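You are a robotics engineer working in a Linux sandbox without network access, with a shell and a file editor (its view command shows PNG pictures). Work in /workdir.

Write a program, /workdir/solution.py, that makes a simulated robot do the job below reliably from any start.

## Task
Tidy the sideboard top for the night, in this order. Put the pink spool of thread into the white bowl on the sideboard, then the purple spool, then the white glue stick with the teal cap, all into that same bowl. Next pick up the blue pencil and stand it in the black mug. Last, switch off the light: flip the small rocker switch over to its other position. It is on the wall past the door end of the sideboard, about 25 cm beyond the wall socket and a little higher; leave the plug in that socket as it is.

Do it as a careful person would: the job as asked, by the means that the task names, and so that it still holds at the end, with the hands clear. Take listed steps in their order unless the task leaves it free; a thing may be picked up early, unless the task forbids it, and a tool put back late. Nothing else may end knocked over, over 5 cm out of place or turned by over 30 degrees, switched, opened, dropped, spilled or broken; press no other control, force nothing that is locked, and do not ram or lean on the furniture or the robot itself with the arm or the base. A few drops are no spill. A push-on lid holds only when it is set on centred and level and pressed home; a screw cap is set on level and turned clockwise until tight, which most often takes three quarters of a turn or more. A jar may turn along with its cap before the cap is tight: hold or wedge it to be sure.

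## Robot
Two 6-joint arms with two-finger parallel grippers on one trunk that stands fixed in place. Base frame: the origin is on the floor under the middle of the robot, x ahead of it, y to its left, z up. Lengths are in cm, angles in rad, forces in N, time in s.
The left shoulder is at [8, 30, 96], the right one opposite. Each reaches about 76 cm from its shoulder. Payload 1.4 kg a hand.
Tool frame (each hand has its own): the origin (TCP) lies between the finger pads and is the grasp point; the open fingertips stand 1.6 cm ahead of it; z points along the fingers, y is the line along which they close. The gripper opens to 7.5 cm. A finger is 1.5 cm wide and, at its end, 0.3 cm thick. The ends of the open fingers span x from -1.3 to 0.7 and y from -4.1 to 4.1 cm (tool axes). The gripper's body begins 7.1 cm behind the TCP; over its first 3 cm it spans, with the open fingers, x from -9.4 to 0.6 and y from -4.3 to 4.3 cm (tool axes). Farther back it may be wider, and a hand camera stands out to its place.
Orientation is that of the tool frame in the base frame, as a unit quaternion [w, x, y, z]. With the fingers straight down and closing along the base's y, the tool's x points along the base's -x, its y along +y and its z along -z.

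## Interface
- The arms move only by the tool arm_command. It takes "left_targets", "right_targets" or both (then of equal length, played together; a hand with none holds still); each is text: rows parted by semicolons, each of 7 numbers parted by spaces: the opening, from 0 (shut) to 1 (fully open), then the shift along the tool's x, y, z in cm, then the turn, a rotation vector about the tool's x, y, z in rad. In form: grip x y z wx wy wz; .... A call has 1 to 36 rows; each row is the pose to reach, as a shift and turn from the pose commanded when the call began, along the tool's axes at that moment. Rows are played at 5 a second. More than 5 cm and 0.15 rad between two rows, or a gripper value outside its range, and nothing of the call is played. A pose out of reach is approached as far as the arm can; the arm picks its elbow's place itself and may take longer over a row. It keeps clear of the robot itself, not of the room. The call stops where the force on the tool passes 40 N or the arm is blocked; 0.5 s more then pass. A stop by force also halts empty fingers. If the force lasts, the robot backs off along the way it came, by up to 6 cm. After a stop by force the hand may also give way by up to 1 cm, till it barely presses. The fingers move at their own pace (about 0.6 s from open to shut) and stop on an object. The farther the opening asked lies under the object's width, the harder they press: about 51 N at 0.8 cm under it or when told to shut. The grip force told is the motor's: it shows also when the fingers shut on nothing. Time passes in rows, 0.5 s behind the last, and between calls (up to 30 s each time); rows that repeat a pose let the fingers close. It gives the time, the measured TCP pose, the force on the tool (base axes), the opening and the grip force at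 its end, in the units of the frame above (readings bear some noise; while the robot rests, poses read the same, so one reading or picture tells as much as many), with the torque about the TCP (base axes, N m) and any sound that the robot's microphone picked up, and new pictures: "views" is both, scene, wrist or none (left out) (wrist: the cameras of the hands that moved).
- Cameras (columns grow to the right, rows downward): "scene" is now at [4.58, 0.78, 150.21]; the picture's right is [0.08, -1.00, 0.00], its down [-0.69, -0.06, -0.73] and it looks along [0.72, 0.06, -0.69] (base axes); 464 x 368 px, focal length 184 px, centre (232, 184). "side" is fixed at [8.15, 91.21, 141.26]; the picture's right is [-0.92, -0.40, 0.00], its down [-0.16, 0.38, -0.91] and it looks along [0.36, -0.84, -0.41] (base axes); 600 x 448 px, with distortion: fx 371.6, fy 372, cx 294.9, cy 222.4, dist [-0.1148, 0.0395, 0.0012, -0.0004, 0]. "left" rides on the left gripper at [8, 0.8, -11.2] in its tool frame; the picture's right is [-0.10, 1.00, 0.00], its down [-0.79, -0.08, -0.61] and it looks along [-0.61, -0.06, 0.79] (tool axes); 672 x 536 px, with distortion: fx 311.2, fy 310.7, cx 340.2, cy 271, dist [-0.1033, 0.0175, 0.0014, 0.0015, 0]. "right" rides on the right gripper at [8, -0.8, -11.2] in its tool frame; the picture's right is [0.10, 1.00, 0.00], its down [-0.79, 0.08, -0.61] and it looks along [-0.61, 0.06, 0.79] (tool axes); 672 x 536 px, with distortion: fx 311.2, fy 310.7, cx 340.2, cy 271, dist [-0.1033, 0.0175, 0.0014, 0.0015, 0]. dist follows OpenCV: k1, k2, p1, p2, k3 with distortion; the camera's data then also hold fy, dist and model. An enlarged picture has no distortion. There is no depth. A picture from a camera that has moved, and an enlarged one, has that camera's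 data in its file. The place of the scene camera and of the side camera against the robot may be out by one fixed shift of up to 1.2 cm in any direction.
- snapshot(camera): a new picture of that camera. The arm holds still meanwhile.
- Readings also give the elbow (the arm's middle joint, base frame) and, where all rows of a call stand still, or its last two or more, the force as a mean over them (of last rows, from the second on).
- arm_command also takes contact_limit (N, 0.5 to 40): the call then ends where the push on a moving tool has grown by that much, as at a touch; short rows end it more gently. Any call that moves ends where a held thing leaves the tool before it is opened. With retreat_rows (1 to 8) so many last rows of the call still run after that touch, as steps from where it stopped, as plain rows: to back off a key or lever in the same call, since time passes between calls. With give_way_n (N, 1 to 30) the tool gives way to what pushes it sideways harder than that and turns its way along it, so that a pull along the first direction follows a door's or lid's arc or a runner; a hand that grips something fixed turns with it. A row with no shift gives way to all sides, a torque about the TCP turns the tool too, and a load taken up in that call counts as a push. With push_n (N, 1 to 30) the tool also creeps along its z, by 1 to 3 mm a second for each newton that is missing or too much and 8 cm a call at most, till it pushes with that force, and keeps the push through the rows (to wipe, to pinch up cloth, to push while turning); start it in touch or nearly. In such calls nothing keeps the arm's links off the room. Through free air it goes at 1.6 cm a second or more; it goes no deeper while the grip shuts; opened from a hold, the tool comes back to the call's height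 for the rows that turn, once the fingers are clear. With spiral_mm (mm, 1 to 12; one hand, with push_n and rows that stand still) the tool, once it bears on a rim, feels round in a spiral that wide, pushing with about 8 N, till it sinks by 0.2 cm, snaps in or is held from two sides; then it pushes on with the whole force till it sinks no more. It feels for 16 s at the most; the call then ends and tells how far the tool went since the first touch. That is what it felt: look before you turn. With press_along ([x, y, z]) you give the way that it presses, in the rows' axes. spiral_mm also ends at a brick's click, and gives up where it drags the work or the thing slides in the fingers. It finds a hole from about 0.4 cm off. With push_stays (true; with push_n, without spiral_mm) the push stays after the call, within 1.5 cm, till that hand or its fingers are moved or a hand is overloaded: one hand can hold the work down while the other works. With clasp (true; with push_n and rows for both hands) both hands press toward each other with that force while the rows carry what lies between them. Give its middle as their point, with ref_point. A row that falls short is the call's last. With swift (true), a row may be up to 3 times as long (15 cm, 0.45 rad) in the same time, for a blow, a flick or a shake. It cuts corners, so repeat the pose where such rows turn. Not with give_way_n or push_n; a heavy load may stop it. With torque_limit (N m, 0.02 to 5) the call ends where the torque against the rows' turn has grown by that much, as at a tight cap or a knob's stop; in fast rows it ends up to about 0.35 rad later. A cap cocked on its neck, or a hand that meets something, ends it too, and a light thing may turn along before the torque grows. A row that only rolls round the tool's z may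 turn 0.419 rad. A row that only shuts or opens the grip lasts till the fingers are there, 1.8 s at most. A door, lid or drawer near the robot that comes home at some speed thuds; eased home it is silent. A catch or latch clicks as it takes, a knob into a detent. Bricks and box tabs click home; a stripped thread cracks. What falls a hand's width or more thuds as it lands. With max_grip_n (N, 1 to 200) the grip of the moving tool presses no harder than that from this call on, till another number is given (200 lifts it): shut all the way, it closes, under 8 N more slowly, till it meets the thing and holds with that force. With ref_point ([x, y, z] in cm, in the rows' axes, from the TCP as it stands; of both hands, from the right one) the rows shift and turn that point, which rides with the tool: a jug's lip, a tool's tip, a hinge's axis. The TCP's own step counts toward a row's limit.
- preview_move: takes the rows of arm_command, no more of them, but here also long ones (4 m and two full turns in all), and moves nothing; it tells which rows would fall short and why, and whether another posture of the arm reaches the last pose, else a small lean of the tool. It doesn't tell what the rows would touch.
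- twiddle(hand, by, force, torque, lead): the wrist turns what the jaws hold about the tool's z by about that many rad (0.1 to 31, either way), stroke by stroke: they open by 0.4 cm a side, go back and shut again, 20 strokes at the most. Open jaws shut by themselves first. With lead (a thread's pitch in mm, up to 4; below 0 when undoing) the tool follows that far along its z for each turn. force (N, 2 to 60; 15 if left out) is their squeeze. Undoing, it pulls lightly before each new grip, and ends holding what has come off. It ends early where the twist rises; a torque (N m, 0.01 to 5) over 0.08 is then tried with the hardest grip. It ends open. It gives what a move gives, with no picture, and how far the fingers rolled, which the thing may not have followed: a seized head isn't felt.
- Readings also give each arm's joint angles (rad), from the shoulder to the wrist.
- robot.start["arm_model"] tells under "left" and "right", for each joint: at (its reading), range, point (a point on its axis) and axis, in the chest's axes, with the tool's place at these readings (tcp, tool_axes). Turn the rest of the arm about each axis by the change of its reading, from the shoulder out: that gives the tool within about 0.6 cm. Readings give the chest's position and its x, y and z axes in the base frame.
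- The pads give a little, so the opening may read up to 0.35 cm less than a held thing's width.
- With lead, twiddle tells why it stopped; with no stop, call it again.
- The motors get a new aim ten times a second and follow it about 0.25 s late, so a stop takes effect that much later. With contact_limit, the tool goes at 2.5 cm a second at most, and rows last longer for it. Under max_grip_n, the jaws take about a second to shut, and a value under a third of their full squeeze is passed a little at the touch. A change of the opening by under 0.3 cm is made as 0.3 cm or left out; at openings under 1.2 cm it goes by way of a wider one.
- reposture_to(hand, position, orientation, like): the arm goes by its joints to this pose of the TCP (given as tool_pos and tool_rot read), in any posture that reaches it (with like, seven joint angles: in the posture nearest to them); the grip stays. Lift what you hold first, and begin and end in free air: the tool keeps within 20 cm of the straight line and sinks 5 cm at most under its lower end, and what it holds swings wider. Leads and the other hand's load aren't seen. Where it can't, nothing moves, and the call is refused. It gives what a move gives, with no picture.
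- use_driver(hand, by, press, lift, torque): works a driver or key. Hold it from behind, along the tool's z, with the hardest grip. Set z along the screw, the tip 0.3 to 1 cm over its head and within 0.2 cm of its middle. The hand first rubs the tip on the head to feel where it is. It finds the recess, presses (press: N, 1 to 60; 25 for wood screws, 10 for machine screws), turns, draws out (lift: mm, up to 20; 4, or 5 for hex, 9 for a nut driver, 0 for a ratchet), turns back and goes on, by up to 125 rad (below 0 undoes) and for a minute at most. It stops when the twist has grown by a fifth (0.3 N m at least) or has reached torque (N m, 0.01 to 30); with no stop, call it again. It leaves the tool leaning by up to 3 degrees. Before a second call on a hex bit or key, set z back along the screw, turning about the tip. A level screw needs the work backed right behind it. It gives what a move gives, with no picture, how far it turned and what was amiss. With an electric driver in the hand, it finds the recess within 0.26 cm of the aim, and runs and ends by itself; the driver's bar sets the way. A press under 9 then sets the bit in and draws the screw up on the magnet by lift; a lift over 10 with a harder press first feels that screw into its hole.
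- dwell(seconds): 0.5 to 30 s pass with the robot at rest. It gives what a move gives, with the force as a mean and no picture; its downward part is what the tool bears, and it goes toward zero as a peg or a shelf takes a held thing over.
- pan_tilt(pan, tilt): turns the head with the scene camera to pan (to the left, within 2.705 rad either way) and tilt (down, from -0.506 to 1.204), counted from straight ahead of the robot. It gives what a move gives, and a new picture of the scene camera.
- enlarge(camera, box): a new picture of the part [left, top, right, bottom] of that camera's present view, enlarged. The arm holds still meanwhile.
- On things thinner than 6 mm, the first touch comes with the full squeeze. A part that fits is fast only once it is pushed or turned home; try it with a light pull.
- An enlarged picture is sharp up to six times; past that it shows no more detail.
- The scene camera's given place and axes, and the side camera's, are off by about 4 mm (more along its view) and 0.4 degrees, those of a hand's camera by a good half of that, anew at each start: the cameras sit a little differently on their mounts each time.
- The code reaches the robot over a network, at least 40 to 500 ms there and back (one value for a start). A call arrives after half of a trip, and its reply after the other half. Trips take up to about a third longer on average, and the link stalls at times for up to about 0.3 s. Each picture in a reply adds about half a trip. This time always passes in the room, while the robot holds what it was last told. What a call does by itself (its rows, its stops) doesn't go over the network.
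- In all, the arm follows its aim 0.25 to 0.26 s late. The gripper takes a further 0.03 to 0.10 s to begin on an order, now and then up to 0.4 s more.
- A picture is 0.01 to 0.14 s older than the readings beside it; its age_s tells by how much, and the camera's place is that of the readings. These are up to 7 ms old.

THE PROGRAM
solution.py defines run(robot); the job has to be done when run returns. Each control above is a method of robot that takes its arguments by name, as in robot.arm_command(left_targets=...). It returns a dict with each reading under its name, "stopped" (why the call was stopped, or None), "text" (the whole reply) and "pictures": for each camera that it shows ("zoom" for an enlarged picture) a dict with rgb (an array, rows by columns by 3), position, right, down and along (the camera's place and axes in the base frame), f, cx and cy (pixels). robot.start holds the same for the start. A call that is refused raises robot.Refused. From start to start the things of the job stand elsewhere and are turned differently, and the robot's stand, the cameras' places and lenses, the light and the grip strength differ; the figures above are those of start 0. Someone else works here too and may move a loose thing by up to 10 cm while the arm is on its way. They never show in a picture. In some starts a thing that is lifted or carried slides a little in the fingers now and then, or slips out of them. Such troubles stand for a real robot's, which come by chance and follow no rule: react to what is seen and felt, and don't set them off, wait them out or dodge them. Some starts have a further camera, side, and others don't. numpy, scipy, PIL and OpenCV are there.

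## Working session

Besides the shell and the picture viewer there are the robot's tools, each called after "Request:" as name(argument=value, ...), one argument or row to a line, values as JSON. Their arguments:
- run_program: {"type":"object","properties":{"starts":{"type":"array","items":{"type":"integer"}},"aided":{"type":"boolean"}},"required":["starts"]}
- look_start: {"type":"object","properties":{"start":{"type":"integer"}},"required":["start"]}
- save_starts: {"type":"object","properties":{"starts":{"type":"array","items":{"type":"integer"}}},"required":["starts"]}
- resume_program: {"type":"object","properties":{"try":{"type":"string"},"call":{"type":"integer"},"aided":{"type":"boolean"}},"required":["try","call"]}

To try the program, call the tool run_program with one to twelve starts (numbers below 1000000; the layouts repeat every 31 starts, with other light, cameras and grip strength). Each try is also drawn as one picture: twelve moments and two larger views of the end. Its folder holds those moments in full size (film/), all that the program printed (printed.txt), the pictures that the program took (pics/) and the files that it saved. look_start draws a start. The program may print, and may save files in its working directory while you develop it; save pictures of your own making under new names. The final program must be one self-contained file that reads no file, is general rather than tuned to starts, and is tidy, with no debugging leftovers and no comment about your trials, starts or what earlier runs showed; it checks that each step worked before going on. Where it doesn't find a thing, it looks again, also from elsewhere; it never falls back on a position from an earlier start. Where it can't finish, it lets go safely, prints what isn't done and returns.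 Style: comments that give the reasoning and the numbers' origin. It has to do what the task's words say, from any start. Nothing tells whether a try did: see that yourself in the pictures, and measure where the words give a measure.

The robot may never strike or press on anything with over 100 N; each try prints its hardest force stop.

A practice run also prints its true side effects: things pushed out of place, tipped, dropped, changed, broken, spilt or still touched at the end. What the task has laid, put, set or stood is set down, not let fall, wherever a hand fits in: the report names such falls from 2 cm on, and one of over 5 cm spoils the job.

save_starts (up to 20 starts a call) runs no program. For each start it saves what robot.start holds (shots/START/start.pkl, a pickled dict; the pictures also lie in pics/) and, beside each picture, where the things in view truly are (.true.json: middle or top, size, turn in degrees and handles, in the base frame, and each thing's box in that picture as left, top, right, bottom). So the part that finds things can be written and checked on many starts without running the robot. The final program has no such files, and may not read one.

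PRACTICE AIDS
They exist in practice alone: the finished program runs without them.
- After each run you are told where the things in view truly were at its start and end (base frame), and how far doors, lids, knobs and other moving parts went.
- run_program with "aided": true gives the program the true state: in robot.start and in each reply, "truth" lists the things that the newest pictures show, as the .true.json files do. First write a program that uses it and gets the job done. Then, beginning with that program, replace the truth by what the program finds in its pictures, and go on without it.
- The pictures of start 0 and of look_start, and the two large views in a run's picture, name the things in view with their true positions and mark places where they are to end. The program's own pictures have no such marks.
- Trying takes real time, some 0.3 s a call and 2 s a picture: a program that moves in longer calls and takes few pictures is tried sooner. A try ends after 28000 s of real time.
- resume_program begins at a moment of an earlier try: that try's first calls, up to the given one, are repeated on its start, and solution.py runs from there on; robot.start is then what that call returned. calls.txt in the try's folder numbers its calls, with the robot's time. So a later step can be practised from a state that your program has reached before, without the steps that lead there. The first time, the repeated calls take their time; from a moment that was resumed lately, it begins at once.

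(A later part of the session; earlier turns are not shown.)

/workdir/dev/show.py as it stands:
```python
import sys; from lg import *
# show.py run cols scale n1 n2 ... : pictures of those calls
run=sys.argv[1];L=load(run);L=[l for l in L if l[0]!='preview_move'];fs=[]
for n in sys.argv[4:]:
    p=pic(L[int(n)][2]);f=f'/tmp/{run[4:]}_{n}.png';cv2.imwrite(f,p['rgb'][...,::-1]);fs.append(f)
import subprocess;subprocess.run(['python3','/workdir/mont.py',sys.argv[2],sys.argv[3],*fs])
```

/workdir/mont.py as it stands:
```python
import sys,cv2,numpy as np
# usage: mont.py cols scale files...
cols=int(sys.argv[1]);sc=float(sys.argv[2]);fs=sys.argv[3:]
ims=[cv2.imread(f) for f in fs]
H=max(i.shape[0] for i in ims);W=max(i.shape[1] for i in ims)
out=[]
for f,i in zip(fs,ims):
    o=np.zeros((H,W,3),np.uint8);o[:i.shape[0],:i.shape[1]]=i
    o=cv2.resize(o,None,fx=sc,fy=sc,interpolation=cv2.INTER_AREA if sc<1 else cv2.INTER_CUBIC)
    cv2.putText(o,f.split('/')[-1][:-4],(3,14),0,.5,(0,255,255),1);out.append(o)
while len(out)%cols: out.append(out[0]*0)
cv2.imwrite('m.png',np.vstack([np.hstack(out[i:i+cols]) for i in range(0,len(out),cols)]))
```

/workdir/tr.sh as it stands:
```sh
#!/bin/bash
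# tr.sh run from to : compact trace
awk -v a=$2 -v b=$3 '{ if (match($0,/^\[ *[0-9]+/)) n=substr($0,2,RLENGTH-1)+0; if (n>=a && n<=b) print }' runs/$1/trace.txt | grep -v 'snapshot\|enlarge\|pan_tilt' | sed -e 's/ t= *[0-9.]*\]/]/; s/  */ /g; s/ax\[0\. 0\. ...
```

Request:
run_program(
  starts=[9,14,15,16,17,18,19,20],
  aided=true,
)

```text
start 9: the program ran to its end; ended at 239 s after 157 calls; force stops 0; side effects: none; picture: runs/011_start9/film.png
truly, at the start (base frame, cm): thread spool middle [42.5, 0.2, 82.1], turned 175.0 degrees; finished blue flower bowl middle [53.8, 12.0, 83.0], turned -91.0 degrees; thread spool middle [53.5, -2.0, 82.1], turned -62.0 degrees; glue stick middle [44.9, -4.9, 84.8], turned 122.0 degrees; pencil middle [44.0, 28.5, 80.4], turned 15.0 degrees; mug middle [56.3, 42.1, 84.7], turned 168.0 degrees; light switch rocker middle [78.4, -30.0, 119.3], turned to 7.0 degrees (shut -7.0, open 7.0); iron heat dial middle [68.8, 14.5, 88.5], turned to 0.0 degrees (shut 0.0, open 270.0); iron middle [68.8, 16.0, 88.2], turned -90.0 degrees; silicone iron rest middle [68.8, 16.0, 80.3], turned -90.0 degrees; gift card middle [47.8, 67.0, 80.2], its own corners [[44.5, 73.6, 80.0], [43.6, 60.9, 80.0], [51.1, 60.4, 80.0], [52.0, 73.1, 80.0]], 100% lying open; iron cord middle [70.8, -7.7, 73.8]; top sideboard drawer middle [52.2, 62.0, 63.0], slid to 0.0 (shut 0.0, open 30.8); ink pad middle [67.8, 64.0, 80.8], turned -90.0 degrees
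truly, at the end (base frame, cm): thread spool middle [51.6, 11.9, 82.6], turned -125.0 degrees; finished blue flower bowl middle [53.8, 12.0, 83.0], turned -91.0 degrees; thread spool middle [54.9, 10.2, 82.6], turned -71.0 degrees; glue stick middle [55.7, 13.9, 85.3], turned 141.0 degrees; pencil middle [58.1, 44.6, 88.8], turned 89.0 degrees; mug middle [56.3, 42.1, 84.7], turned 168.0 degrees; light switch rocker middle [78.4, -30.0, 119.3], turned to -7.0 degrees (shut -7.0, open 7.0); gift card middle [47.8, 67.0, 80.2], its own corners [[44.5, 73.6, 80.0], [43.6, 60.9, 80.0], [51.1, 60.4, 80.0], [52.0, 73.1, 80.0]], 100% lying open
truly, parts that move: light switch rocker turns from -7 (shut) to 7 (open) degrees: 7 at the start, -7 to 7 on the way, -7 at the end; iron heat dial turns from 0 (shut) to 270 (open) degrees: 0 at the start, 0 to 0 on the way, 0 at the end; top sideboard drawer slides from 0 (shut) to 308 (open) mm: 0 at the start, 0 to 0 on the way, 0 at the end; right sideboard door turns from 0 (shut) to 108 (open) degrees: 0 at the start, 0 to 0 on the way, 0 at the end
All done.

start 14: the program ran to its end; ended at 322 s after 201 calls; force stops 0; side effects: none; picture: runs/011_start14/film.png
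truly, at the start (base frame, cm): thread spool middle [42.2, -5.6, 82.1], turned 82.0 degrees; finished blue flower bowl middle [49.0, 15.0, 83.0], turned 90.0 degrees; thread spool middle [49.2, -4.5, 82.1], turned -95.0 degrees; glue stick middle [40.2, 3.3, 84.8], turned -29.0 degrees; pencil middle [38.9, 20.4, 80.4], turned -89.0 degrees; mug middle [54.5, 46.2, 84.7], turned 4.0 degrees; light switch rocker middle [73.4, -30.0, 119.3], turned to 7.0 degrees (shut -7.0, open 7.0); iron heat dial middle [63.8, 14.5, 88.5], turned to 0.0 degrees (shut 0.0, open 270.0); iron middle [63.8, 16.0, 88.2], turned -90.0 degrees; silicone iron rest middle [63.8, 16.0, 80.3], turned -90.0 degrees; iron cord middle [65.8, -7.7, 73.8]; gift card middle [42.8, 67.0, 80.2], its own corners [[39.5, 73.6, 80.0], [38.6, 60.9, 80.0], [46.1, 60.4, 80.0], [47.0, 73.1, 80.0]], 100% lying open; ink pad middle [62.8, 64.0, 80.8], turned -90.0 degrees; top sideboard drawer middle [47.2, 62.0, 63.0], slid to 0.0 (shut 0.0, open 30.8); iron plug middle [73.8, -6.0, 104.0], turned -90.0 degrees
truly, at the end (base frame, cm): thread spool middle [46.2, 15.2, 82.6], turned 111.0 degrees; finished blue flower bowl middle [49.0, 15.0, 83.0], turned 90.0 degrees; thread spool middle [50.1, 17.3, 81.9], turned 88.0 degrees; glue stick middle [53.2, 15.9, 85.0], turned 93.0 degrees; pencil middle [54.5, 44.7, 88.1], turned -168.0 degrees; mug middle [54.1, 46.1, 84.7], turned 4.0 degrees; light switch rocker middle [73.4, -30.0, 119.3], turned to -7.0 degrees (shut -7.0, open 7.0); gift card middle [42.8, 67.0, 80.2], its own corners [[39.5, 73.6, 80.0], [38.6, 60.9, 80.0], [46.1, 60.4, 80.0], [47.0, 73.1, 80.0]], 100% lying open; ink pad middle [62.8, 64.0, 80.8], turned -90.0 degrees
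truly, parts that move: light switch rocker turns from -7 (shut) to 7 (open) degrees: 7 at the start, -7 to 7 on the way, -7 at the end; iron heat dial turns from 0 (shut) to 270 (open) degrees: 0 at the start, 0 to 0 on the way, 0 at the end; top sideboard drawer slides from 0 (shut) to 308 (open) mm: 0 at the start, 0 to 0 on the way, 0 at the end; right sideboard door turns from 0 (shut) to 108 (open) degrees: 0 at the start, 0 to 0 on the way, 0 at the end; hole punch lever turns from 0 (shut) to 16 (open) degrees: -0 at the start, -0 to -0 on the way, -0 at the end
Setback with the pencil: the fingers missed the pencil
All done.

start 15: the program ran to its end; ended at 241 s after 156 calls; force stops 0; side effects: none; picture: runs/011_start15/film.png
truly, at the start (base frame, cm): thread spool middle [42.1, 0.3, 82.1], turned 85.0 degrees; finished blue flower bowl middle [54.0, 15.0, 83.0], turned 90.0 degrees; thread spool middle [47.8, 0.4, 82.1], turned -110.0 degrees; glue stick middle [43.1, 9.2, 84.8], turned 119.0 degrees; pencil middle [38.1, 22.3, 80.4], turned 90.0 degrees; mug middle [51.3, 41.8, 84.7], turned 118.0 degrees; light switch rocker middle [78.4, -30.0, 119.3], turned to 7.0 degrees (shut -7.0, open 7.0); iron heat dial middle [68.8, 14.5, 88.5], turned to 0.0 degrees (shut 0.0, open 270.0); iron middle [68.8, 16.0, 88.2], turned -90.0 degrees; silicone iron rest middle [68.8, 16.0, 80.3], turned -90.0 degrees; gift card middle [47.8, 67.0, 80.2], its own corners [[44.5, 73.6, 80.0], [43.6, 60.9, 80.0], [51.1, 60.4, 80.0], [52.0, 73.1, 80.0]], 100% lying open; iron cord middle [70.8, -7.7, 73.8]; top sideboard drawer middle [52.2, 62.0, 63.0], slid to 0.0 (shut 0.0, open 30.8); ink pad middle [67.8, 64.0, 80.8], turned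 -90.0 degrees
truly, at the end (base frame, cm): thread spool middle [51.7, 15.6, 82.6], turned 97.0 degrees; finished blue flower bowl middle [54.0, 15.0, 83.0], turned 90.0 degrees; thread spool middle [54.5, 13.0, 82.6], turned -157.0 degrees; glue stick middle [55.9, 17.0, 85.3], turned 113.0 degrees; pencil middle [51.7, 43.2, 89.0], turned -61.0 degrees; mug middle [51.3, 41.8, 84.7], turned 118.0 degrees; light switch rocker middle [78.4, -30.0, 119.3], turned to -7.0 degrees (shut -7.0, open 7.0); gift card middle [47.8, 67.0, 80.2], its own corners [[44.5, 73.6, 80.0], [43.6, 60.9, 80.0], [51.1, 60.4, 80.0], [52.0, 73.1, 80.0]], 100% lying open
truly, parts that move: light switch rocker turns from -7 (shut) to 7 (open) degrees: 7 at the start, -7 to 7 on the way, -7 at the end; iron heat dial turns from 0 (shut) to 270 (open) degrees: 0 at the start, 0 to 0 on the way, 0 at the end; top sideboard drawer slides from 0 (shut) to 308 (open) mm: 0 at the start, 0 to 0 on the way, 0 at the end; right sideboard door turns from 0 (shut) to 108 (open) degrees: 0 at the start, 0 to 0 on the way, 0 at the end
All done.

start 16: the program ran to its end; ended at 241 s after 158 calls; force stops 0; side effects: none; picture: runs/011_start16/film.png
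truly, at the start (base frame, cm): thread spool middle [45.8, 7.0, 82.1], turned -98.0 degrees; finished blue flower bowl middle [44.1, 19.2, 83.0], turned 91.0 degrees; thread spool middle [31.1, 5.9, 82.1], turned -1.0 degrees; glue stick middle [30.4, 10.9, 84.8], turned 39.0 degrees; pencil middle [33.5, 36.6, 80.4], turned 112.0 degrees; mug middle [50.4, 46.2, 84.7], turned 94.0 degrees; light switch rocker middle [68.4, -30.0, 119.3], turned to 7.0 degrees (shut -7.0, open 7.0); iron heat dial middle [58.8, 14.5, 88.5], turned to 0.0 degrees (shut 0.0, open 270.0); iron middle [58.8, 16.0, 88.2], turned -90.0 degrees; silicone iron rest middle [58.8, 16.0, 80.3], turned -90.0 degrees; iron cord middle [60.8, -7.7, 73.8]; gift card middle [37.8, 67.0, 80.2], its own corners [[34.5, 73.6, 80.0], [33.6, 60.9, 80.0], [41.1, 60.4, 80.0], [42.0, 73.1, 80.0]], 100% lying open; ink pad middle [57.8, 64.0, 80.8], turned -90.0 degrees; iron plug middle [68.8, -6.0, 104.0], turned -90.0 degrees; top sideboard drawer middle [42.2, 62.0, 63.0], slid to 0.0 (shut 0.0, open 30.8)
truly, at the end (base frame, cm): thread spool middle [41.8, 19.0, 82.6], turned -24.0 degrees; finished blue flower bowl middle [44.1, 19.2, 83.0], turned 91.0 degrees; thread spool middle [44.3, 21.9, 82.6], turned -28.0 degrees; glue stick middle [45.2, 17.1, 85.3], turned 63.0 degrees; pencil middle [49.0, 45.6, 87.8], turned 144.0 degrees; mug middle [50.4, 46.2, 84.7], turned 94.0 degrees; light switch rocker middle [68.4, -30.0, 119.3], turned to -6.9 degrees (shut -7.0, open 7.0); gift card middle [37.8, 67.0, 80.2], its own corners [[34.5, 73.6, 80.0], [33.6, 60.9, 80.0], [41.1, 60.4, 80.0], [42.0, 73.1, 80.0]], 100% lying open; stained plywood gift tag middle [37.8, 84.0, 80.1], turned -81.0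 degrees; ink pad middle [57.8, 64.0, 80.8], turned -90.0 degrees
truly, parts that move: light switch rocker turns from -7 (shut) to 7 (open) degrees: 7 at the start, -6.9 to 7 on the way, -6.9 at the end; iron heat dial turns from 0 (shut) to 270 (open) degrees: 0 at the start, 0 to 0 on the way, 0 at the end; top sideboard drawer slides from 0 (shut) to 308 (open) mm: 0 at the start, 0 to 0 on the way, 0 at the end; right sideboard door turns from 0 (shut) to 108 (open) degrees: 0 at the start, 0 to 0 on the way, 0 at the end
All done.

start 17: the program ran to its end; ended at 286 s after 157 calls; force stops 0; side effects: none; picture: runs/011_start17/film.png
truly, at the start (base frame, cm): thread spool middle [55.3, -14.9, 82.1], turned 19.0 degrees; finished blue flower bowl middle [49.0, 5.0, 83.0], turned 90.0 degrees; thread spool middle [47.1, -8.6, 82.1], turned 49.0 degrees; glue stick middle [35.4, -10.6, 84.8], turned 143.0 degrees; pencil middle [34.4, 19.4, 80.4], turned -87.0 degrees; mug middle [49.3, 31.5, 84.7], turned 57.0 degrees; light switch rocker middle [73.4, -40.0, 119.3], turned to 7.0 degrees (shut -7.0, open 7.0); gift card middle [42.8, 57.0, 80.2], its own corners [[39.5, 63.6, 80.0], [38.6, 50.9, 80.0], [46.1, 50.4, 80.0], [47.0, 63.1, 80.0]], 100% lying open; iron cord middle [65.8, -17.7, 73.8]; ink pad middle [62.8, 54.0, 80.8], turned -90.0 degrees; top sideboard drawer middle [47.2, 52.0, 63.0], slid to 0.0 (shut 0.0, open 30.8); silicone iron rest middle [63.8, 6.0, 80.3], turned -90.0 degrees; iron heat dial middle [63.8, 4.5, 88.5], turned to 0.0 degrees (shut 0.0, open 270.0); iron middle [63.8, 6.0, 88.2], turned -90.0 degrees; iron plug middle [73.8, -16.0, 104.0], turned -90.0 degrees; craft stamp middle [64.8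, 66.0, 83.9], turned -90.0 degrees
truly, at the end (base frame, cm): thread spool middle [46.5, 4.6, 82.6], turned 44.0 degrees; finished blue flower bowl middle [49.0, 5.0, 83.0], turned 90.0 degrees; thread spool middle [50.4, 3.2, 82.6], turned 20.0 degrees; glue stick middle [50.4, 7.0, 85.3], turned 164.0 degrees; pencil middle [48.4, 32.9, 88.8], turned 94.0 degrees; mug middle [49.3, 31.5, 84.7], turned 57.0 degrees; light switch rocker middle [73.4, -40.0, 119.3], turned to -7.0 degrees (shut -7.0, open 7.0); iron plug middle [73.8, -16.0, 104.0], turned -90.0 degrees; ink pad middle [62.8, 54.0, 80.8], turned -90.0 degrees
truly, parts that move: light switch rocker turns from -7 (shut) to 7 (open) degrees: 7 at the start, -7 to 7 on the way, -7 at the end; top sideboard drawer slides from 0 (shut) to 308 (open) mm: 0 at the start, 0 to 0 on the way, 0 at the end; iron heat dial turns from 0 (shut) to 270 (open) degrees: 0 at the start, 0 to 0 on the way, 0 at the end; right sideboard door turns from 0 (shut) to 108 (open) degrees: 0 at the start, 0 to 0 on the way, 0 at the end
All done.

start 18: the program ran to its end; ended at 268 s after 168 calls; force stops 0; side effects: none; picture: runs/011_start18/film.png
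truly, at the start (base frame, cm): thread spool middle [45.5, -7.4, 82.1], turned 49.0 degrees; finished blue flower bowl middle [48.7, 8.3, 83.0], turned 3.0 degrees; thread spool middle [39.7, -9.8, 82.1], turned -99.0 degrees; glue stick middle [45.3, -13.8, 84.8], turned 100.0 degrees; pencil middle [35.0, 7.3, 80.4], turned -89.0 degrees; mug middle [64.2, 28.4, 84.7], turned 23.0 degrees; light switch rocker middle [73.4, -40.0, 119.3], turned to 7.0 degrees (shut -7.0, open 7.0); gift card middle [42.8, 57.0, 80.2], its own corners [[39.5, 63.6, 80.0], [38.6, 50.9, 80.0], [46.1, 50.4, 80.0], [47.0, 63.1, 80.0]], 100% lying open; iron cord middle [65.8, -17.7, 73.8]; ink pad middle [62.8, 54.0, 80.8], turned -90.0 degrees; top sideboard drawer middle [47.2, 52.0, 63.0], slid to 0.0 (shut 0.0, open 30.8); silicone iron rest middle [63.8, 6.0, 80.3], turned -90.0 degrees; iron heat dial middle [63.8, 4.5, 88.5], turned to 0.0 degrees (shut 0.0, open 270.0); iron middle [63.8, 6.0, 88.2], turned -90.0 degrees; iron plug middle [73.8, -16.0, 104.0], turned -90.0 degrees; craft stamp middle [64.8, 66.0, 83.9], turned -90.0 degrees
truly, at the end (base frame, cm): thread spool middle [48.8, 5.3, 82.6], turned 23.0 degrees; finished blue flower bowl middle [48.7, 8.3, 83.0], turned 3.0 degrees; thread spool middle [50.9, 9.8, 82.6], turned -57.0 degrees; glue stick middle [46.9, 9.8, 85.3], turned 120.0 degrees; pencil middle [61.7, 29.4, 87.9], turned 117.0 degrees; mug middle [64.2, 28.4, 84.7], turned 23.0 degrees; light switch rocker middle [73.4, -40.0, 119.3], turned to -7.0 degrees (shut -7.0, open 7.0); ink pad middle [62.8, 54.0, 80.8], turned -90.0 degrees; iron plug middle [73.8, -16.0, 104.0], turned -90.0 degrees; iron cord middle [65.8, -17.7, 73.8]
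truly, parts that move: light switch rocker turns from -7 (shut) to 7 (open) degrees: 7 at the start, -7 to 7 on the way, -7 at the end; top sideboard drawer slides from 0 (shut) to 308 (open) mm: 0 at the start, 0 to 0 on the way, 0 at the end; iron heat dial turns from 0 (shut) to 270 (open) degrees: 0 at the start, 0 to 0 on the way, 0 at the end; right sideboard door turns from 0 (shut) to 108 (open) degrees: 0 at the start, 0 to 0 on the way, 0 at the end
All done.

start 19: the program ran to its end; ended at 345 s after 172 calls; force stops 0; side effects: none; picture: runs/011_start19/film.png
truly, at the start (base frame, cm): thread spool middle [48.4, -6.1, 82.1], turned -82.0 degrees; finished blue flower bowl middle [54.0, 10.0, 83.0], turned 90.0 degrees; thread spool middle [54.4, -9.6, 82.1], turned -116.0 degrees; glue stick middle [41.0, -2.3, 84.8], turned -15.0 degrees; pencil middle [40.9, 13.9, 80.4], turned 103.0 degrees; mug middle [59.4, 33.6, 84.7], turned 7.0 degrees; light switch rocker middle [78.4, -35.0, 119.3], turned to 7.0 degrees (shut -7.0, open 7.0); gift card middle [47.8, 62.0, 80.2], its own corners [[44.5, 68.6, 80.0], [43.6, 55.9, 80.0], [51.1, 55.4, 80.0], [52.0, 68.1, 80.0]], 100% lying open; iron heat dial middle [68.8, 9.5, 88.5], turned to 0.0 degrees (shut 0.0, open 270.0); silicone iron rest middle [68.8, 11.0, 80.3], turned -90.0 degrees; iron middle [68.8, 11.0, 88.2], turned -90.0 degrees; iron cord middle [70.8, -12.7, 73.8]; top sideboard drawer middle [52.2, 57.0, 63.0], slid to 0.0 (shut 0.0, open 30.8); ink pad middle [67.8, 59.0, 80.8], turned -90.0 degrees
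truly, at the end (base frame, cm): thread spool middle [52.5, 9.8, 82.6], turned -128.0 degrees; finished blue flower bowl middle [54.0, 10.0, 83.0], turned 90.0 degrees; thread spool middle [56.7, 10.9, 82.6], turned -117.0 degrees; glue stick middle [55.9, 7.6, 85.3], turned 21.0 degrees; pencil middle [57.1, 35.3, 87.9], turned 123.0 degrees; mug middle [59.4, 33.6, 84.7], turned 7.0 degrees; light switch rocker middle [78.4, -35.0, 119.3], turned to -6.9 degrees (shut -7.0, open 7.0); gift card middle [47.8, 62.0, 80.2], its own corners [[44.5, 68.6, 80.0], [43.6, 55.9, 80.0], [51.1, 55.4, 80.0], [52.0, 68.1, 80.0]], 100% lying open
truly, parts that move: light switch rocker turns from -7 (shut) to 7 (open) degrees: 7 at the start, -6.9 to 7 on the way, -6.9 at the end; iron heat dial turns from 0 (shut) to 270 (open) degrees: 0 at the start, 0 to 0 on the way, 0 at the end; top sideboard drawer slides from 0 (shut) to 308 (open) mm: 0 at the start, 0 to 0 on the way, 0 at the end; right sideboard door turns from 0 (shut) to 108 (open) degrees: 0 at the start, 0 to 0 on the way, 0 at the end
Setback with the pink spool: the left arm can't reach [48. -6. 90.]
Setback with the pink spool: the pink spool is no longer where it was
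All done.

start 20: the program ran to its end; ended at 247 s after 157 calls; force stops 0; side effects: none; picture: runs/011_start20/film.png
truly, at the start (base frame, cm): thread spool middle [51.4, 0.1, 82.1], turned 90.0 degrees; finished blue flower bowl middle [49.0, 15.0, 83.0], turned 90.0 degrees; thread spool middle [36.2, -3.8, 82.1], turned -107.0 degrees; glue stick middle [36.3, 11.3, 84.8], turned 134.0 degrees; pencil middle [36.8, 32.6, 80.4], turned -126.0 degrees; mug middle [49.1, 34.2, 84.7], turned 90.0 degrees; light switch rocker middle [73.4, -30.0, 119.3], turned to 7.0 degrees (shut -7.0, open 7.0); iron heat dial middle [63.8, 14.5, 88.5], turned to 0.0 degrees (shut 0.0, open 270.0); iron middle [63.8, 16.0, 88.2], turned -90.0 degrees; silicone iron rest middle [63.8, 16.0, 80.3], turned -90.0 degrees; iron cord middle [65.8, -7.7, 73.8]; gift card middle [42.8, 67.0, 80.2], its own corners [[39.5, 73.6, 80.0], [38.6, 60.9, 80.0], [46.1, 60.4, 80.0], [47.0, 73.1, 80.0]], 100% lying open; ink pad middle [62.8, 64.0, 80.8], turned -90.0 degrees; top sideboard drawer middle [47.2, 62.0, 63.0], slid to 0.0 (shut 0.0, open 30.8); iron plug middle [73.8, -6.0, 104.0], turned -90.0 degrees
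truly, at the end (base frame, cm): thread spool middle [46.4, 16.3, 82.6], turned 93.0 degrees; finished blue flower bowl middle [49.0, 15.0, 83.0], turned 90.0 degrees; thread spool middle [50.2, 13.0, 82.6], turned -115.0 degrees; glue stick middle [50.3, 16.7, 85.3], turned 127.0 degrees; pencil middle [49.0, 35.2, 88.7], turned 105.0 degrees; mug middle [49.1, 34.2, 84.7], turned 90.0 degrees; light switch rocker middle [73.4, -30.0, 119.3], turned to -7.0 degrees (shut -7.0, open 7.0); gift card middle [42.8, 67.0, 80.2], its own corners [[39.5, 73.6, 80.0], [38.6, 60.9, 80.0], [46.1, 60.4, 80.0], [47.0, 73.1, 80.0]], 100% lying open; ink pad middle [62.8, 64.0, 80.8], turned -90.0 degrees
truly, parts that move: light switch rocker turns from -7 (shut) to 7 (open) degrees: 7 at the start, -7 to 7 on the way, -7 at the end; iron heat dial turns from 0 (shut) to 270 (open) degrees: 0 at the start, 0 to 0 on the way, 0 at the end; top sideboard drawer slides from 0 (shut) to 308 (open) mm: 0 at the start, 0 to 0 on the way, 0 at the end; right sideboard door turns from 0 (shut) to 108 (open) degrees: 0 at the start, 0 to 0 on the way, 0 at the end
All done.
```

```bash
cd /workdir; grep 'MOVED\|SETBACK\|feel ended\|======' runs/011_start14/trace.txt | cut -c1-150; echo; ./tr.sh 011_start14 56 72 | grep -v '^ '| cut -c1-170; echo; ./tr.sh 011_start19 12 34 | grep -v '^ '| cut -c1-170
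```

```text
[  9 t=  11.8] ======== pink spool
[ 36 t=  52.5] feel ended 0.83 past (0.0s)
[ 43 t=  63.9] ======== purple spool
[ 67 t= 100.9] MOVED pink spool [46.4, 15.0, 82.6] [46.7, 15.0, 82.8] z [80.5, 84.8] [80.4, 85.2] tilt 8
[ 68 t= 102.3] MOVED pink spool [46.7, 15.0, 82.8] [46.9, 14.8, 82.8] z [80.4, 85.2] [80.3, 85.3] tilt 12
[ 69 t= 103.7] MOVED pink spool [46.9, 14.8, 82.8] [46.3, 15.0, 82.6] z [80.3, 85.3] [80.5, 84.8] tilt 0
[ 69 t= 103.7] feel ended -0.54 past (0.0s)
[ 70 t= 105.7] MOVED purple spool [47.9, 14.5, 86.9] [50.1, 17.3, 81.9] z [84.6, 89.3] [79.9, 83.9] tilt 90
[ 76 t= 114.9] ======== glue stick
[ 83 t= 136.8] MOVED glue stick [40.2, 3.3, 84.8] [39.9, -1.5, 81.3] z [80.0, 89.7] [79.6, 82.9] tilt 90
[ 95 t= 155.9] MOVED glue stick [39.9, -1.5, 81.3] [40.1, -1.7, 81.2] z [79.6, 82.9] [79.6, 82.9] tilt 90
[110 t= 181.9] feel ended -0.23 past (0.0s)
[111 t= 183.8] MOVED glue stick [51.9, 14.3, 85.5] [53.2, 15.9, 85.0] z [80.4, 90.6] [80.2, 89.7] tilt 41
[117 t= 193.6] ======== pencil
[132 t= 216.1] feel ended 3.05 past (0.0s)
[135 t= 223.2] SETBACK descend the fingers missed the pencil
[152 t= 247.7] feel ended 1.03 past (0.0s)
[153 t= 249.3] MOVED pencil [38.9, 20.4, 80.4] [37.8, 20.5, 80.5] z [80.0, 80.8] [79.9, 81.2] tilt 39
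[167 t= 270.1] MOVED mug [54.5, 46.3, 84.8] [54.9, 46.4, 84.9] z [80.0, 89.6] [79.5, 90.2] tilt 5
[169 t= 273.7] MOVED mug [55.1, 46.4, 84.9] [55.4, 46.5, 84.9] z [79.4, 90.4] [79.0, 90.8] tilt 11
[172 t= 278.0] feel ended -1.16 past (0.0s)
[173 t= 282.9] MOVED pencil [57.7, 47.1, 89.0] [54.5, 44.7, 88.1] z [80.7, 97.2] [80.6, 95.6] tilt 58
[173 t= 282.9] MOVED mug [55.5, 46.5, 84.9] [54.1, 46.1, 84.7] z [78.9, 90.9] [80.0, 89.5] tilt 0
[195 t= 311.6] feel ended 0.00 past (0.0s)

[ 56] look twist=[-0.22 2.07 -0.63] yt(-61, 36) 
[ 56] measure bowl: [50.86 14.85 82.61] s0.71 err[ 1.86 -0.15 -0.39] 
[ 56] register bowl moved=True offset=[-0.05 1.22 -1.56] 
[ 56] travel left [51.8 13.2 91.73] yt(-59, 30)
[ 57] l rows=4 pos=[51.58 13.14 92.5 ] F=[-7. 2. -2.] open=2.48 IH[2.3 0.5 0.1] z[89.5, 94.2] 
[ 58] look twist=[-0.26 1.67 -0.53] yt(-59, 32) 
[ 58] measure bowl: [48.09 15.65 85.53] s0.72 err[-0.91 0.65 2.53] 
[ 58] register bowl moved=True offset=[-0.05 1.22 -4.05] 
[ 58] travel left [49.04 13.99 91.73] yt(-59, 30)
[ 59] l rows=6 pos=[49.46 13.88 91.65] F=[ 4. -1. 3.] open=2.48 IH[2.3 0.7 0.1] z[91.1, 95.9] 
[ 60] look twist=[-0.09 1.95 -0.91] yt(-59, 30) 
[ 60] measure bowl: [47.28 15.71 83.9 ] s0.70 err[-1.72 0.71 0.9 ] 
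[ 60] register bowl moved=False offset=[ 0.77 1.16 -4.9 ] 
[ 60] notice False 
[ 60] leave left [49.04 13.99 83.66] yt(-59, 30) $0.30 (1.1s)
[ 61] l rows=3 pos=[48.92 14.1 90.6 ] F=[ 6. -0. 1.] open=2.48 IH[2.3 0.7 0.1] z[90.9, 95.7] 
[ 62] l rows=4 pos=[49.01 14.14 89.6 ] F=[ 8. -2. 3.] open=2.48 IH[2.4 0.7 0.2] z[89.8, 94.6] 
[ 63] l rows=6 pos=[49.14 13.92 87.82] F=[2. 1. 1.] open=2.48 IH[2.4 0.8 0. ] z[88.1, 92.8] 
[ 64] l rows=6 pos=[48.99 13.97 85.62] F=[-2. -0. 0.] open=2.48 IH[ 2.4 0.7 -0.1] z[86.1, 90.8] 
[ 64] feel line=[49.04 13.99 83.66]
[ 65] l rows=4 pos=[49. 14. 84.96] F=[-2. 0. 1.] open=2.48 IH[ 2.4 0.7 -0. ] z[85.4, 90.1] 
[ 66] l rows=4 pos=[49.25 13.96 84.28] F=[ 0. -1. 2.] open=2.48 IH[ 2.3 0.6 -0.1] z[84.7, 89.4] 
[ 67] MOVED pink spool [46.4, 15.0, 82.6] [46.7, 15.0, 82.8] z [80.5, 84.8] [80.4, 85.2] tilt 8
[ 67] l rows=4 pos=[49.64 13.74 84.19] F=[ 4. -2. 5.] open=2.48 IH[ 2.5 0.7 -0.1] z[84.6, 89.2] 
[ 68] MOVED pink spool [46.7, 15.0, 82.8] [46.9, 14.8, 82.8] z [80.4, 85.2] [80.3, 85.3] tilt 12
[ 68] l rows=4 pos=[49.77 13.56 84.25] F=[ 3. -1. 7.] open=2.48 IH[ 2.4 0.6 -0. ] z[84.7, 89.2] 
[ 69] MOVED pink spool [46.9, 14.8, 82.8] [46.3, 15.0, 82.6] z [80.3, 85.3] [80.5, 84.8] tilt 0
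[ 69] l rows=4 pos=[48.91 13.93 84.2 ] F=[-3. 1. -1.] open=2.48 IH[ 2.4 0.7 -0. ] z[84.6, 89.3] 
[ 69] feel ended -0.54 past 
[ 70] MOVED purple spool [47.9, 14.5, 86.9] [50.1, 17.3, 81.9] z [84.6, 89.3] [79.9, 83.9] tilt 90
[ 70] l rows=6 pos=[48.77 14.01 84.11] F=[-2. 2. 1.] open=3.8 
[ 71] l rows=9 pos=[48.92 13.96 90.83] F=[-1. 1. -2.] open=3.8 
[ 72] l rows=3 pos=[48.83 13.97 91.95] F=[-7. 1. -4.] open=3.8 

[ 12] survey missing=[]
[ 12] plan_grasp left [47.56 -6.19 83.1 ] yt(-50, 20) $0.81 
[ 12] travel left [52.05 9.91 94.4 ] yt(-24, 30)
[ 13] l rows=21 pos=[51.88 10.06 94.58] F=[-1. 0. 1.] open=5.2 
[ 14] look twist=[-0.83 3.27 1.21] yt(-23, 30) 
[ 14] measure bowl: [53.92 9.26 83.54] s0.90 err[-0.08 -0.74 0.54] 
[ 14] register bowl moved=False offset=[-0.82 0.19 -0.49] 
[ 14] travel left [47.56 -6.19 90.1 ] yt(-50, 20)
[ 14] SETBACK travel the left arm can't reach [48. -6. 90.]
[ 15] l rows=21 pos=[ 24.51 55.12 104.59] F=[4. 3. 4.] open=5.2 
[ 18] survey missing=[]
[ 18] plan_grasp left [47.46 -6.36 83.1 ] yt(-10, 30) $1.54 
[ 18] travel left [47.46 -6.36 90.1 ] yt(-10, 30)
[ 19] l rows=14 pos=[51.4 28.34 98.67] F=[-6. 1. -3.] open=5.2 
[ 20] MOVED pink spool [48.4, -6.1, 82.1] [46.1, -1.4, 82.1] z [80.0, 84.3] [80.0, 84.3] tilt 0
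[ 20] l rows=13 pos=[47.19 -6.65 90.95] F=[-4. 4. -2.] open=5.2 
[ 21] MOVED pink spool [46.1, -1.4, 82.1] [45.7, -0.5, 82.1] z [80.0, 84.3] [80.0, 84.3] tilt 0
[ 21] look twist=[-2.39 2.45 2.34] yt(-11, 31) 
[ 21] spool_top None 
[ 21] SETBACK inspect the pink spool is no longer where it was
[ 22] l rows=3 pos=[47.16 -6.66 91.91] F=[-7. 7. -2.] open=5.2 
[ 23] l rows=14 pos=[50.8 31.65 99.4 ] F=[2. 0. 1.] open=5.2 
[ 24] l rows=13 pos=[ 24.04 55.09 104.64] F=[3. 2. 2.] open=5.2 
[ 27] survey missing=[]
[ 27] plan_grasp left [44.83 -0.83 83.1 ] yt(40, 10) $3.97 
[ 27] travel left [44.83 -0.83 90.1 ] yt(40, 10)
[ 28] l rows=24 pos=[44.69 -1.18 90.58] F=[-12. 10. -4.] open=5.2 
[ 29] look twist=[-3.25 -0.21 1.84] yt(40, 12) 
[ 29] spool_top [-0.36 -1.08 -0. ] 
[ 30] size_up pink spool: None from pink spool: [44.7 -1.72 82.15] s0.90 err[-1. -1.22 0.05] 
[ 30] register pink spool moved=False offset=[-0.46 1.27 -0.49] 
[ 30] notice False 
[ 30] inspect moved=False pink spool: [45.06 -0.64 82.15] s0.90 err[-0.64 -0.14 0.05] 
[ 30] descend left [44.83 -0.83 83.1 ] yt(40, 10) $3.97
[ 31] l rows=4 pos=[44.8 -0.44 87.36] F=[-6. 5. -2.] open=5.2 
[ 32] l rows=4 pos=[44.72 -0.82 85.39] F=[ 9. -6. 1.] open=5.2 
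[ 33] look twist=[-3.57 -0.31 1.75] yt(40, 10) 
[ 33] spool_top None 
[ 33] still_shows True 
[ 34] l rows=4 pos=[44.96 -0.9 84.41] F=[10. -8. 0.] open=5.2 
```

```bash
cd /workdir; ./tr.sh 011_start14 43 56 | grep -v '^ '| cut -c1-170; echo; ./tr.sh 011_start14 76 97 | grep -v '^ '| cut -c1-170;  python3 dev/show.py 011_start14 3 0.9 45 49 54 56 58 60
```

```text
[ 43] survey missing=[]
[ 43] put_away pink spool -> True (2.3s)
[ 43] ======== purple spool
[ 43] plan_grasp left [48.39 -6.26 83.1 ] yt(-10, 30) $0.76 
[ 43] travel left [48.39 -6.26 90.1 ] yt(-10, 30)
[ 44] l rows=14 pos=[52.13 29.02 98.26] F=[-9. 1. -3.] open=5.25 
[ 45] l rows=13 pos=[48.16 -6.17 90.71] F=[-6. 6. -1.] open=5.25 
[ 46] look twist=[-3.26 7.81 1.78] yt(-11, 30) 
[ 47] size_up purple spool: [48.13 -7.56 82.56] s0.94 err[-1.07 -3.06 0.46] from purple spool: [48.44 -7.68 82.15] ax[0. 0. 1.] s0.94 err[-0.76 -3.18 0.05] 
[ 47] register purple spool moved=False offset=[ 0.05 1.08 -2. ] 
[ 47] notice False 
[ 47] inspect moved=False purple spool: [48.69 -6.31 82.15] s0.94 err[-0.51 -1.81 0.05] 
[ 47] descend left [48.39 -6.26 83.1 ] yt(-10, 30) $0.76
[ 48] l rows=4 pos=[48.72 -6.36 88.4 ] F=[ 1. -0. 2.] open=5.25 
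[ 49] l rows=4 pos=[48.34 -6.35 85.57] F=[ 1. -1. 1.] open=5.25 
[ 50] look twist=[-3.59 7.58 1.63] yt(-10, 30) 
[ 51] l rows=4 pos=[48.33 -6.18 84.29] F=[ 2. -1. 2.] open=5.25 
[ 52] l rows=4 pos=[48.29 -6.29 83.13] F=[-2. 3. 0.] open=5.25 
[ 53] l rows=4 pos=[48.38 -6.38 83.14] F=[0. 0. 2.] open=2.48 
[ 54] l rows=8 pos=[48.18 -6.04 88.43] F=[-1. 1. -2.] open=2.48 IH[1.2 3. 1.8] z[85.1, 89.5] 
[ 54] descend -> True held=(array([0.15, 0. , 1.04]), array([-0.5 , 0. , -0.87])) 
[ 54] place
[ 54] travel left [49.56 11.55 91.73] yt(-62, 30)
[ 55] l rows=14 pos=[49.66 11.46 91.7 ] F=[ 5. -1. 1.] open=2.48 IH[2.4 0.5 0.3] z[88.9, 93.7] 
[ 56] look twist=[-0.22 2.07 -0.63] yt(-61, 36) 
[ 56] measure bowl: [50.86 14.85 82.61] s0.71 err[ 1.86 -0.15 -0.39] 
[ 56] register bowl moved=True offset=[-0.05 1.22 -1.56] 
[ 56] travel left [51.8 13.2 91.73] yt(-59, 30)

[ 76] survey missing=[]
[ 76] put_away purple spool -> True (2.3s)
[ 76] ======== glue stick
[ 76] plan_grasp left [39.39 1.84 86.2 ] yt(-40, 20) $0.30 
[ 76] travel left [39.39 1.84 93.2 ] yt(-40, 20)
[ 77] l rows=22 pos=[39.28 2.16 93.28] F=[-3. 4. -2.] open=4.88 
[ 78] look twist=[ 0.65 8.5 -1.03] yt(-39, 13) 
[ 79] size_up glue stick: None from glue stick: [39.76 2.45 81.25] ax[ 0.74 -0.67 -0. ] s0.86 err[-0.44 -0.85 -3.55] 
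[ 79] register glue stick moved=True offset=[ 0.77 1.16 -4.9 ] 
[ 79] notice False 
[ 79] inspect moved=True glue stick: [39.76 2.45 81.25] ax[ 0.74 -0.67 -0. ] s0.86 err[-0.44 -0.85 -3.55] 
[ 79] plan_grasp right [39.99 2.25 82.06] yt(138, -20) $2.16 
[ 79] travel right [44.27 8.8 96.66] yt(45, 40)
[ 80] l rows=22 pos=[ 26.12 56.08 100.07] F=[3. 2. 3.] open=4.88 
[ 81] r rows=19 pos=[44.04 8.47 96.89] F=[-5. -6. -3.] open=4.88 
[ 82] look twist=[ 0.12 -0.07 2.96] yt(45, 39) 
[ 82] measure bowl: [49.34 14.54 83.18] s0.91 err[ 0.34 -0.46 0.18] 
[ 82] register bowl moved=False offset=[-0.74 -1.34 -0.13] 
[ 82] travel right [39.99 2.25 89.06] yt(138, -20)
[ 83] MOVED glue stick [40.2, 3.3, 84.8] [39.9, -1.5, 81.3] z [80.0, 89.7] [79.6, 82.9] tilt 90
[ 83] r rows=20 pos=[40.23 2.3 89.11] F=[-3. -5. -0.] open=4.88 
[ 84] look twist=[ 0.22 -0.15 3.56] yt(137, -19) 
[ 85] size_up glue stick: [39.55 -2.48 81.56] ax[-0.05 -1. -0. ] s0.97 err[-0.35 -0.98 0.26] from glue stick: [39.47 -2.75 81.25] ax[-0.05 -1. -0. ] s0.90 err[-0.43 -1.25
[ 85] register glue stick moved=True offset=[-0.74 -1.34 -0.45] 
[ 85] notice False 
[ 85] inspect moved=True glue stick: [39.55 -2.48 81.25] ax[-0.05 -1. -0. ] s0.97 err[-0.35 -0.98 -0.05] 
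[ 85] plan_grasp right [39.51 -2.18 82.06] yt(-83, -20) $2.53 
[ 85] travel right [39.51 -2.18 89.06] yt(-83, -20)
[ 86] r rows=19 pos=[35.81 -2.91 85.88] F=[-2. -2. -1.] open=4.88 
[ 87] r rows=19 pos=[39.54 -2.02 88.32] F=[ 3. 2. -0.] open=4.88 
[ 88] look twist=[-0.46 0.2 3. ] yt(-82, -19) 
[ 89] size_up glue stick: [39.08 -2.72 80.88] ax[-0.05 -1. -0. ] s0.97 err[-0.82 -1.22 -0.42] from glue stick: [39.04 -2.85 81.25] ax[-0.05 -1. -0. ] s0.85 err[-0.86 -1.3
[ 89] register glue stick moved=False offset=[-0.27 -1.1 -0.08] 
[ 89] notice False 
[ 89] inspect moved=False glue stick: [39.55 -2.48 81.25] ax[-0.05 -1. -0. ] s0.97 err[-0.35 -0.98 -0.05] 
[ 89] descend right [39.51 -2.18 82.06] yt(-83, -20) $2.53
[ 90] r rows=4 pos=[39.54 -2.14 87.12] F=[ 6. 4. -2.] open=4.88 
[ 91] r rows=4 pos=[39.67 -2.09 85.48] F=[-0. -0. 1.] open=4.88 
[ 92] look twist=[-0.66 0.25 2.83] yt(-83, -21) 
[ 92] still_shows True 
[ 93] r rows=5 pos=[39.46 -2.25 83.18] F=[-2. -0. 1.] open=4.88 
[ 94] r rows=4 pos=[39.59 -2.01 82.15] F=[1. 1. 1.] open=4.88 
[ 95] MOVED glue stick [39.9, -1.5, 81.3] [40.1, -1.7, 81.2] z [79.6, 82.9] [79.6, 82.9] tilt 90
[ 95] r rows=4 pos=[39.68 -2.03 82.13] F=[-2. -1. 2.] open=2.38 
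[ 96] r rows=8 pos=[39.06 -2.43 87.59] F=[ 0. -0. -2.] open=2.38 IH[-0.3 0. 0.1] z[84.9, 88.3] 
[ 96] descend -> True held=(array([-0.74, -0. , 0.69]), array([-0.94, -0. , -0.34])) 
[ 96] place
[ 96] travel right [43.02 10.55 96.66] yt(25, 40)
[ 97] r rows=15 pos=[40.91 4.12 91.79] F=[-2. -2. -0.] open=2.38 IH[-0.1 -0.1 0.1] z[87.9, 94.5] Traceback (most recent call last):
  File "/workdir/dev/show.py", line 5, in <module>
    p=pic(L[int(n)][2]);f=f'/tmp/{run[4:]}_{n}.png';cv2.imwrite(f,p['rgb'][...,::-1]);fs.append(f)
  File "/workdir/dev/lg.py", line 8, in pic
    p=dict(rep['pictures'][cam] if cam else list(rep['pictures'].values())[0]);p['rgb']=cv2.imdecode(p['rgb'],1);return p
                                            ~~~~~~~~~~~~~~~~~~~~~~~~~~~~~~^^^
IndexError: list index out of range
```

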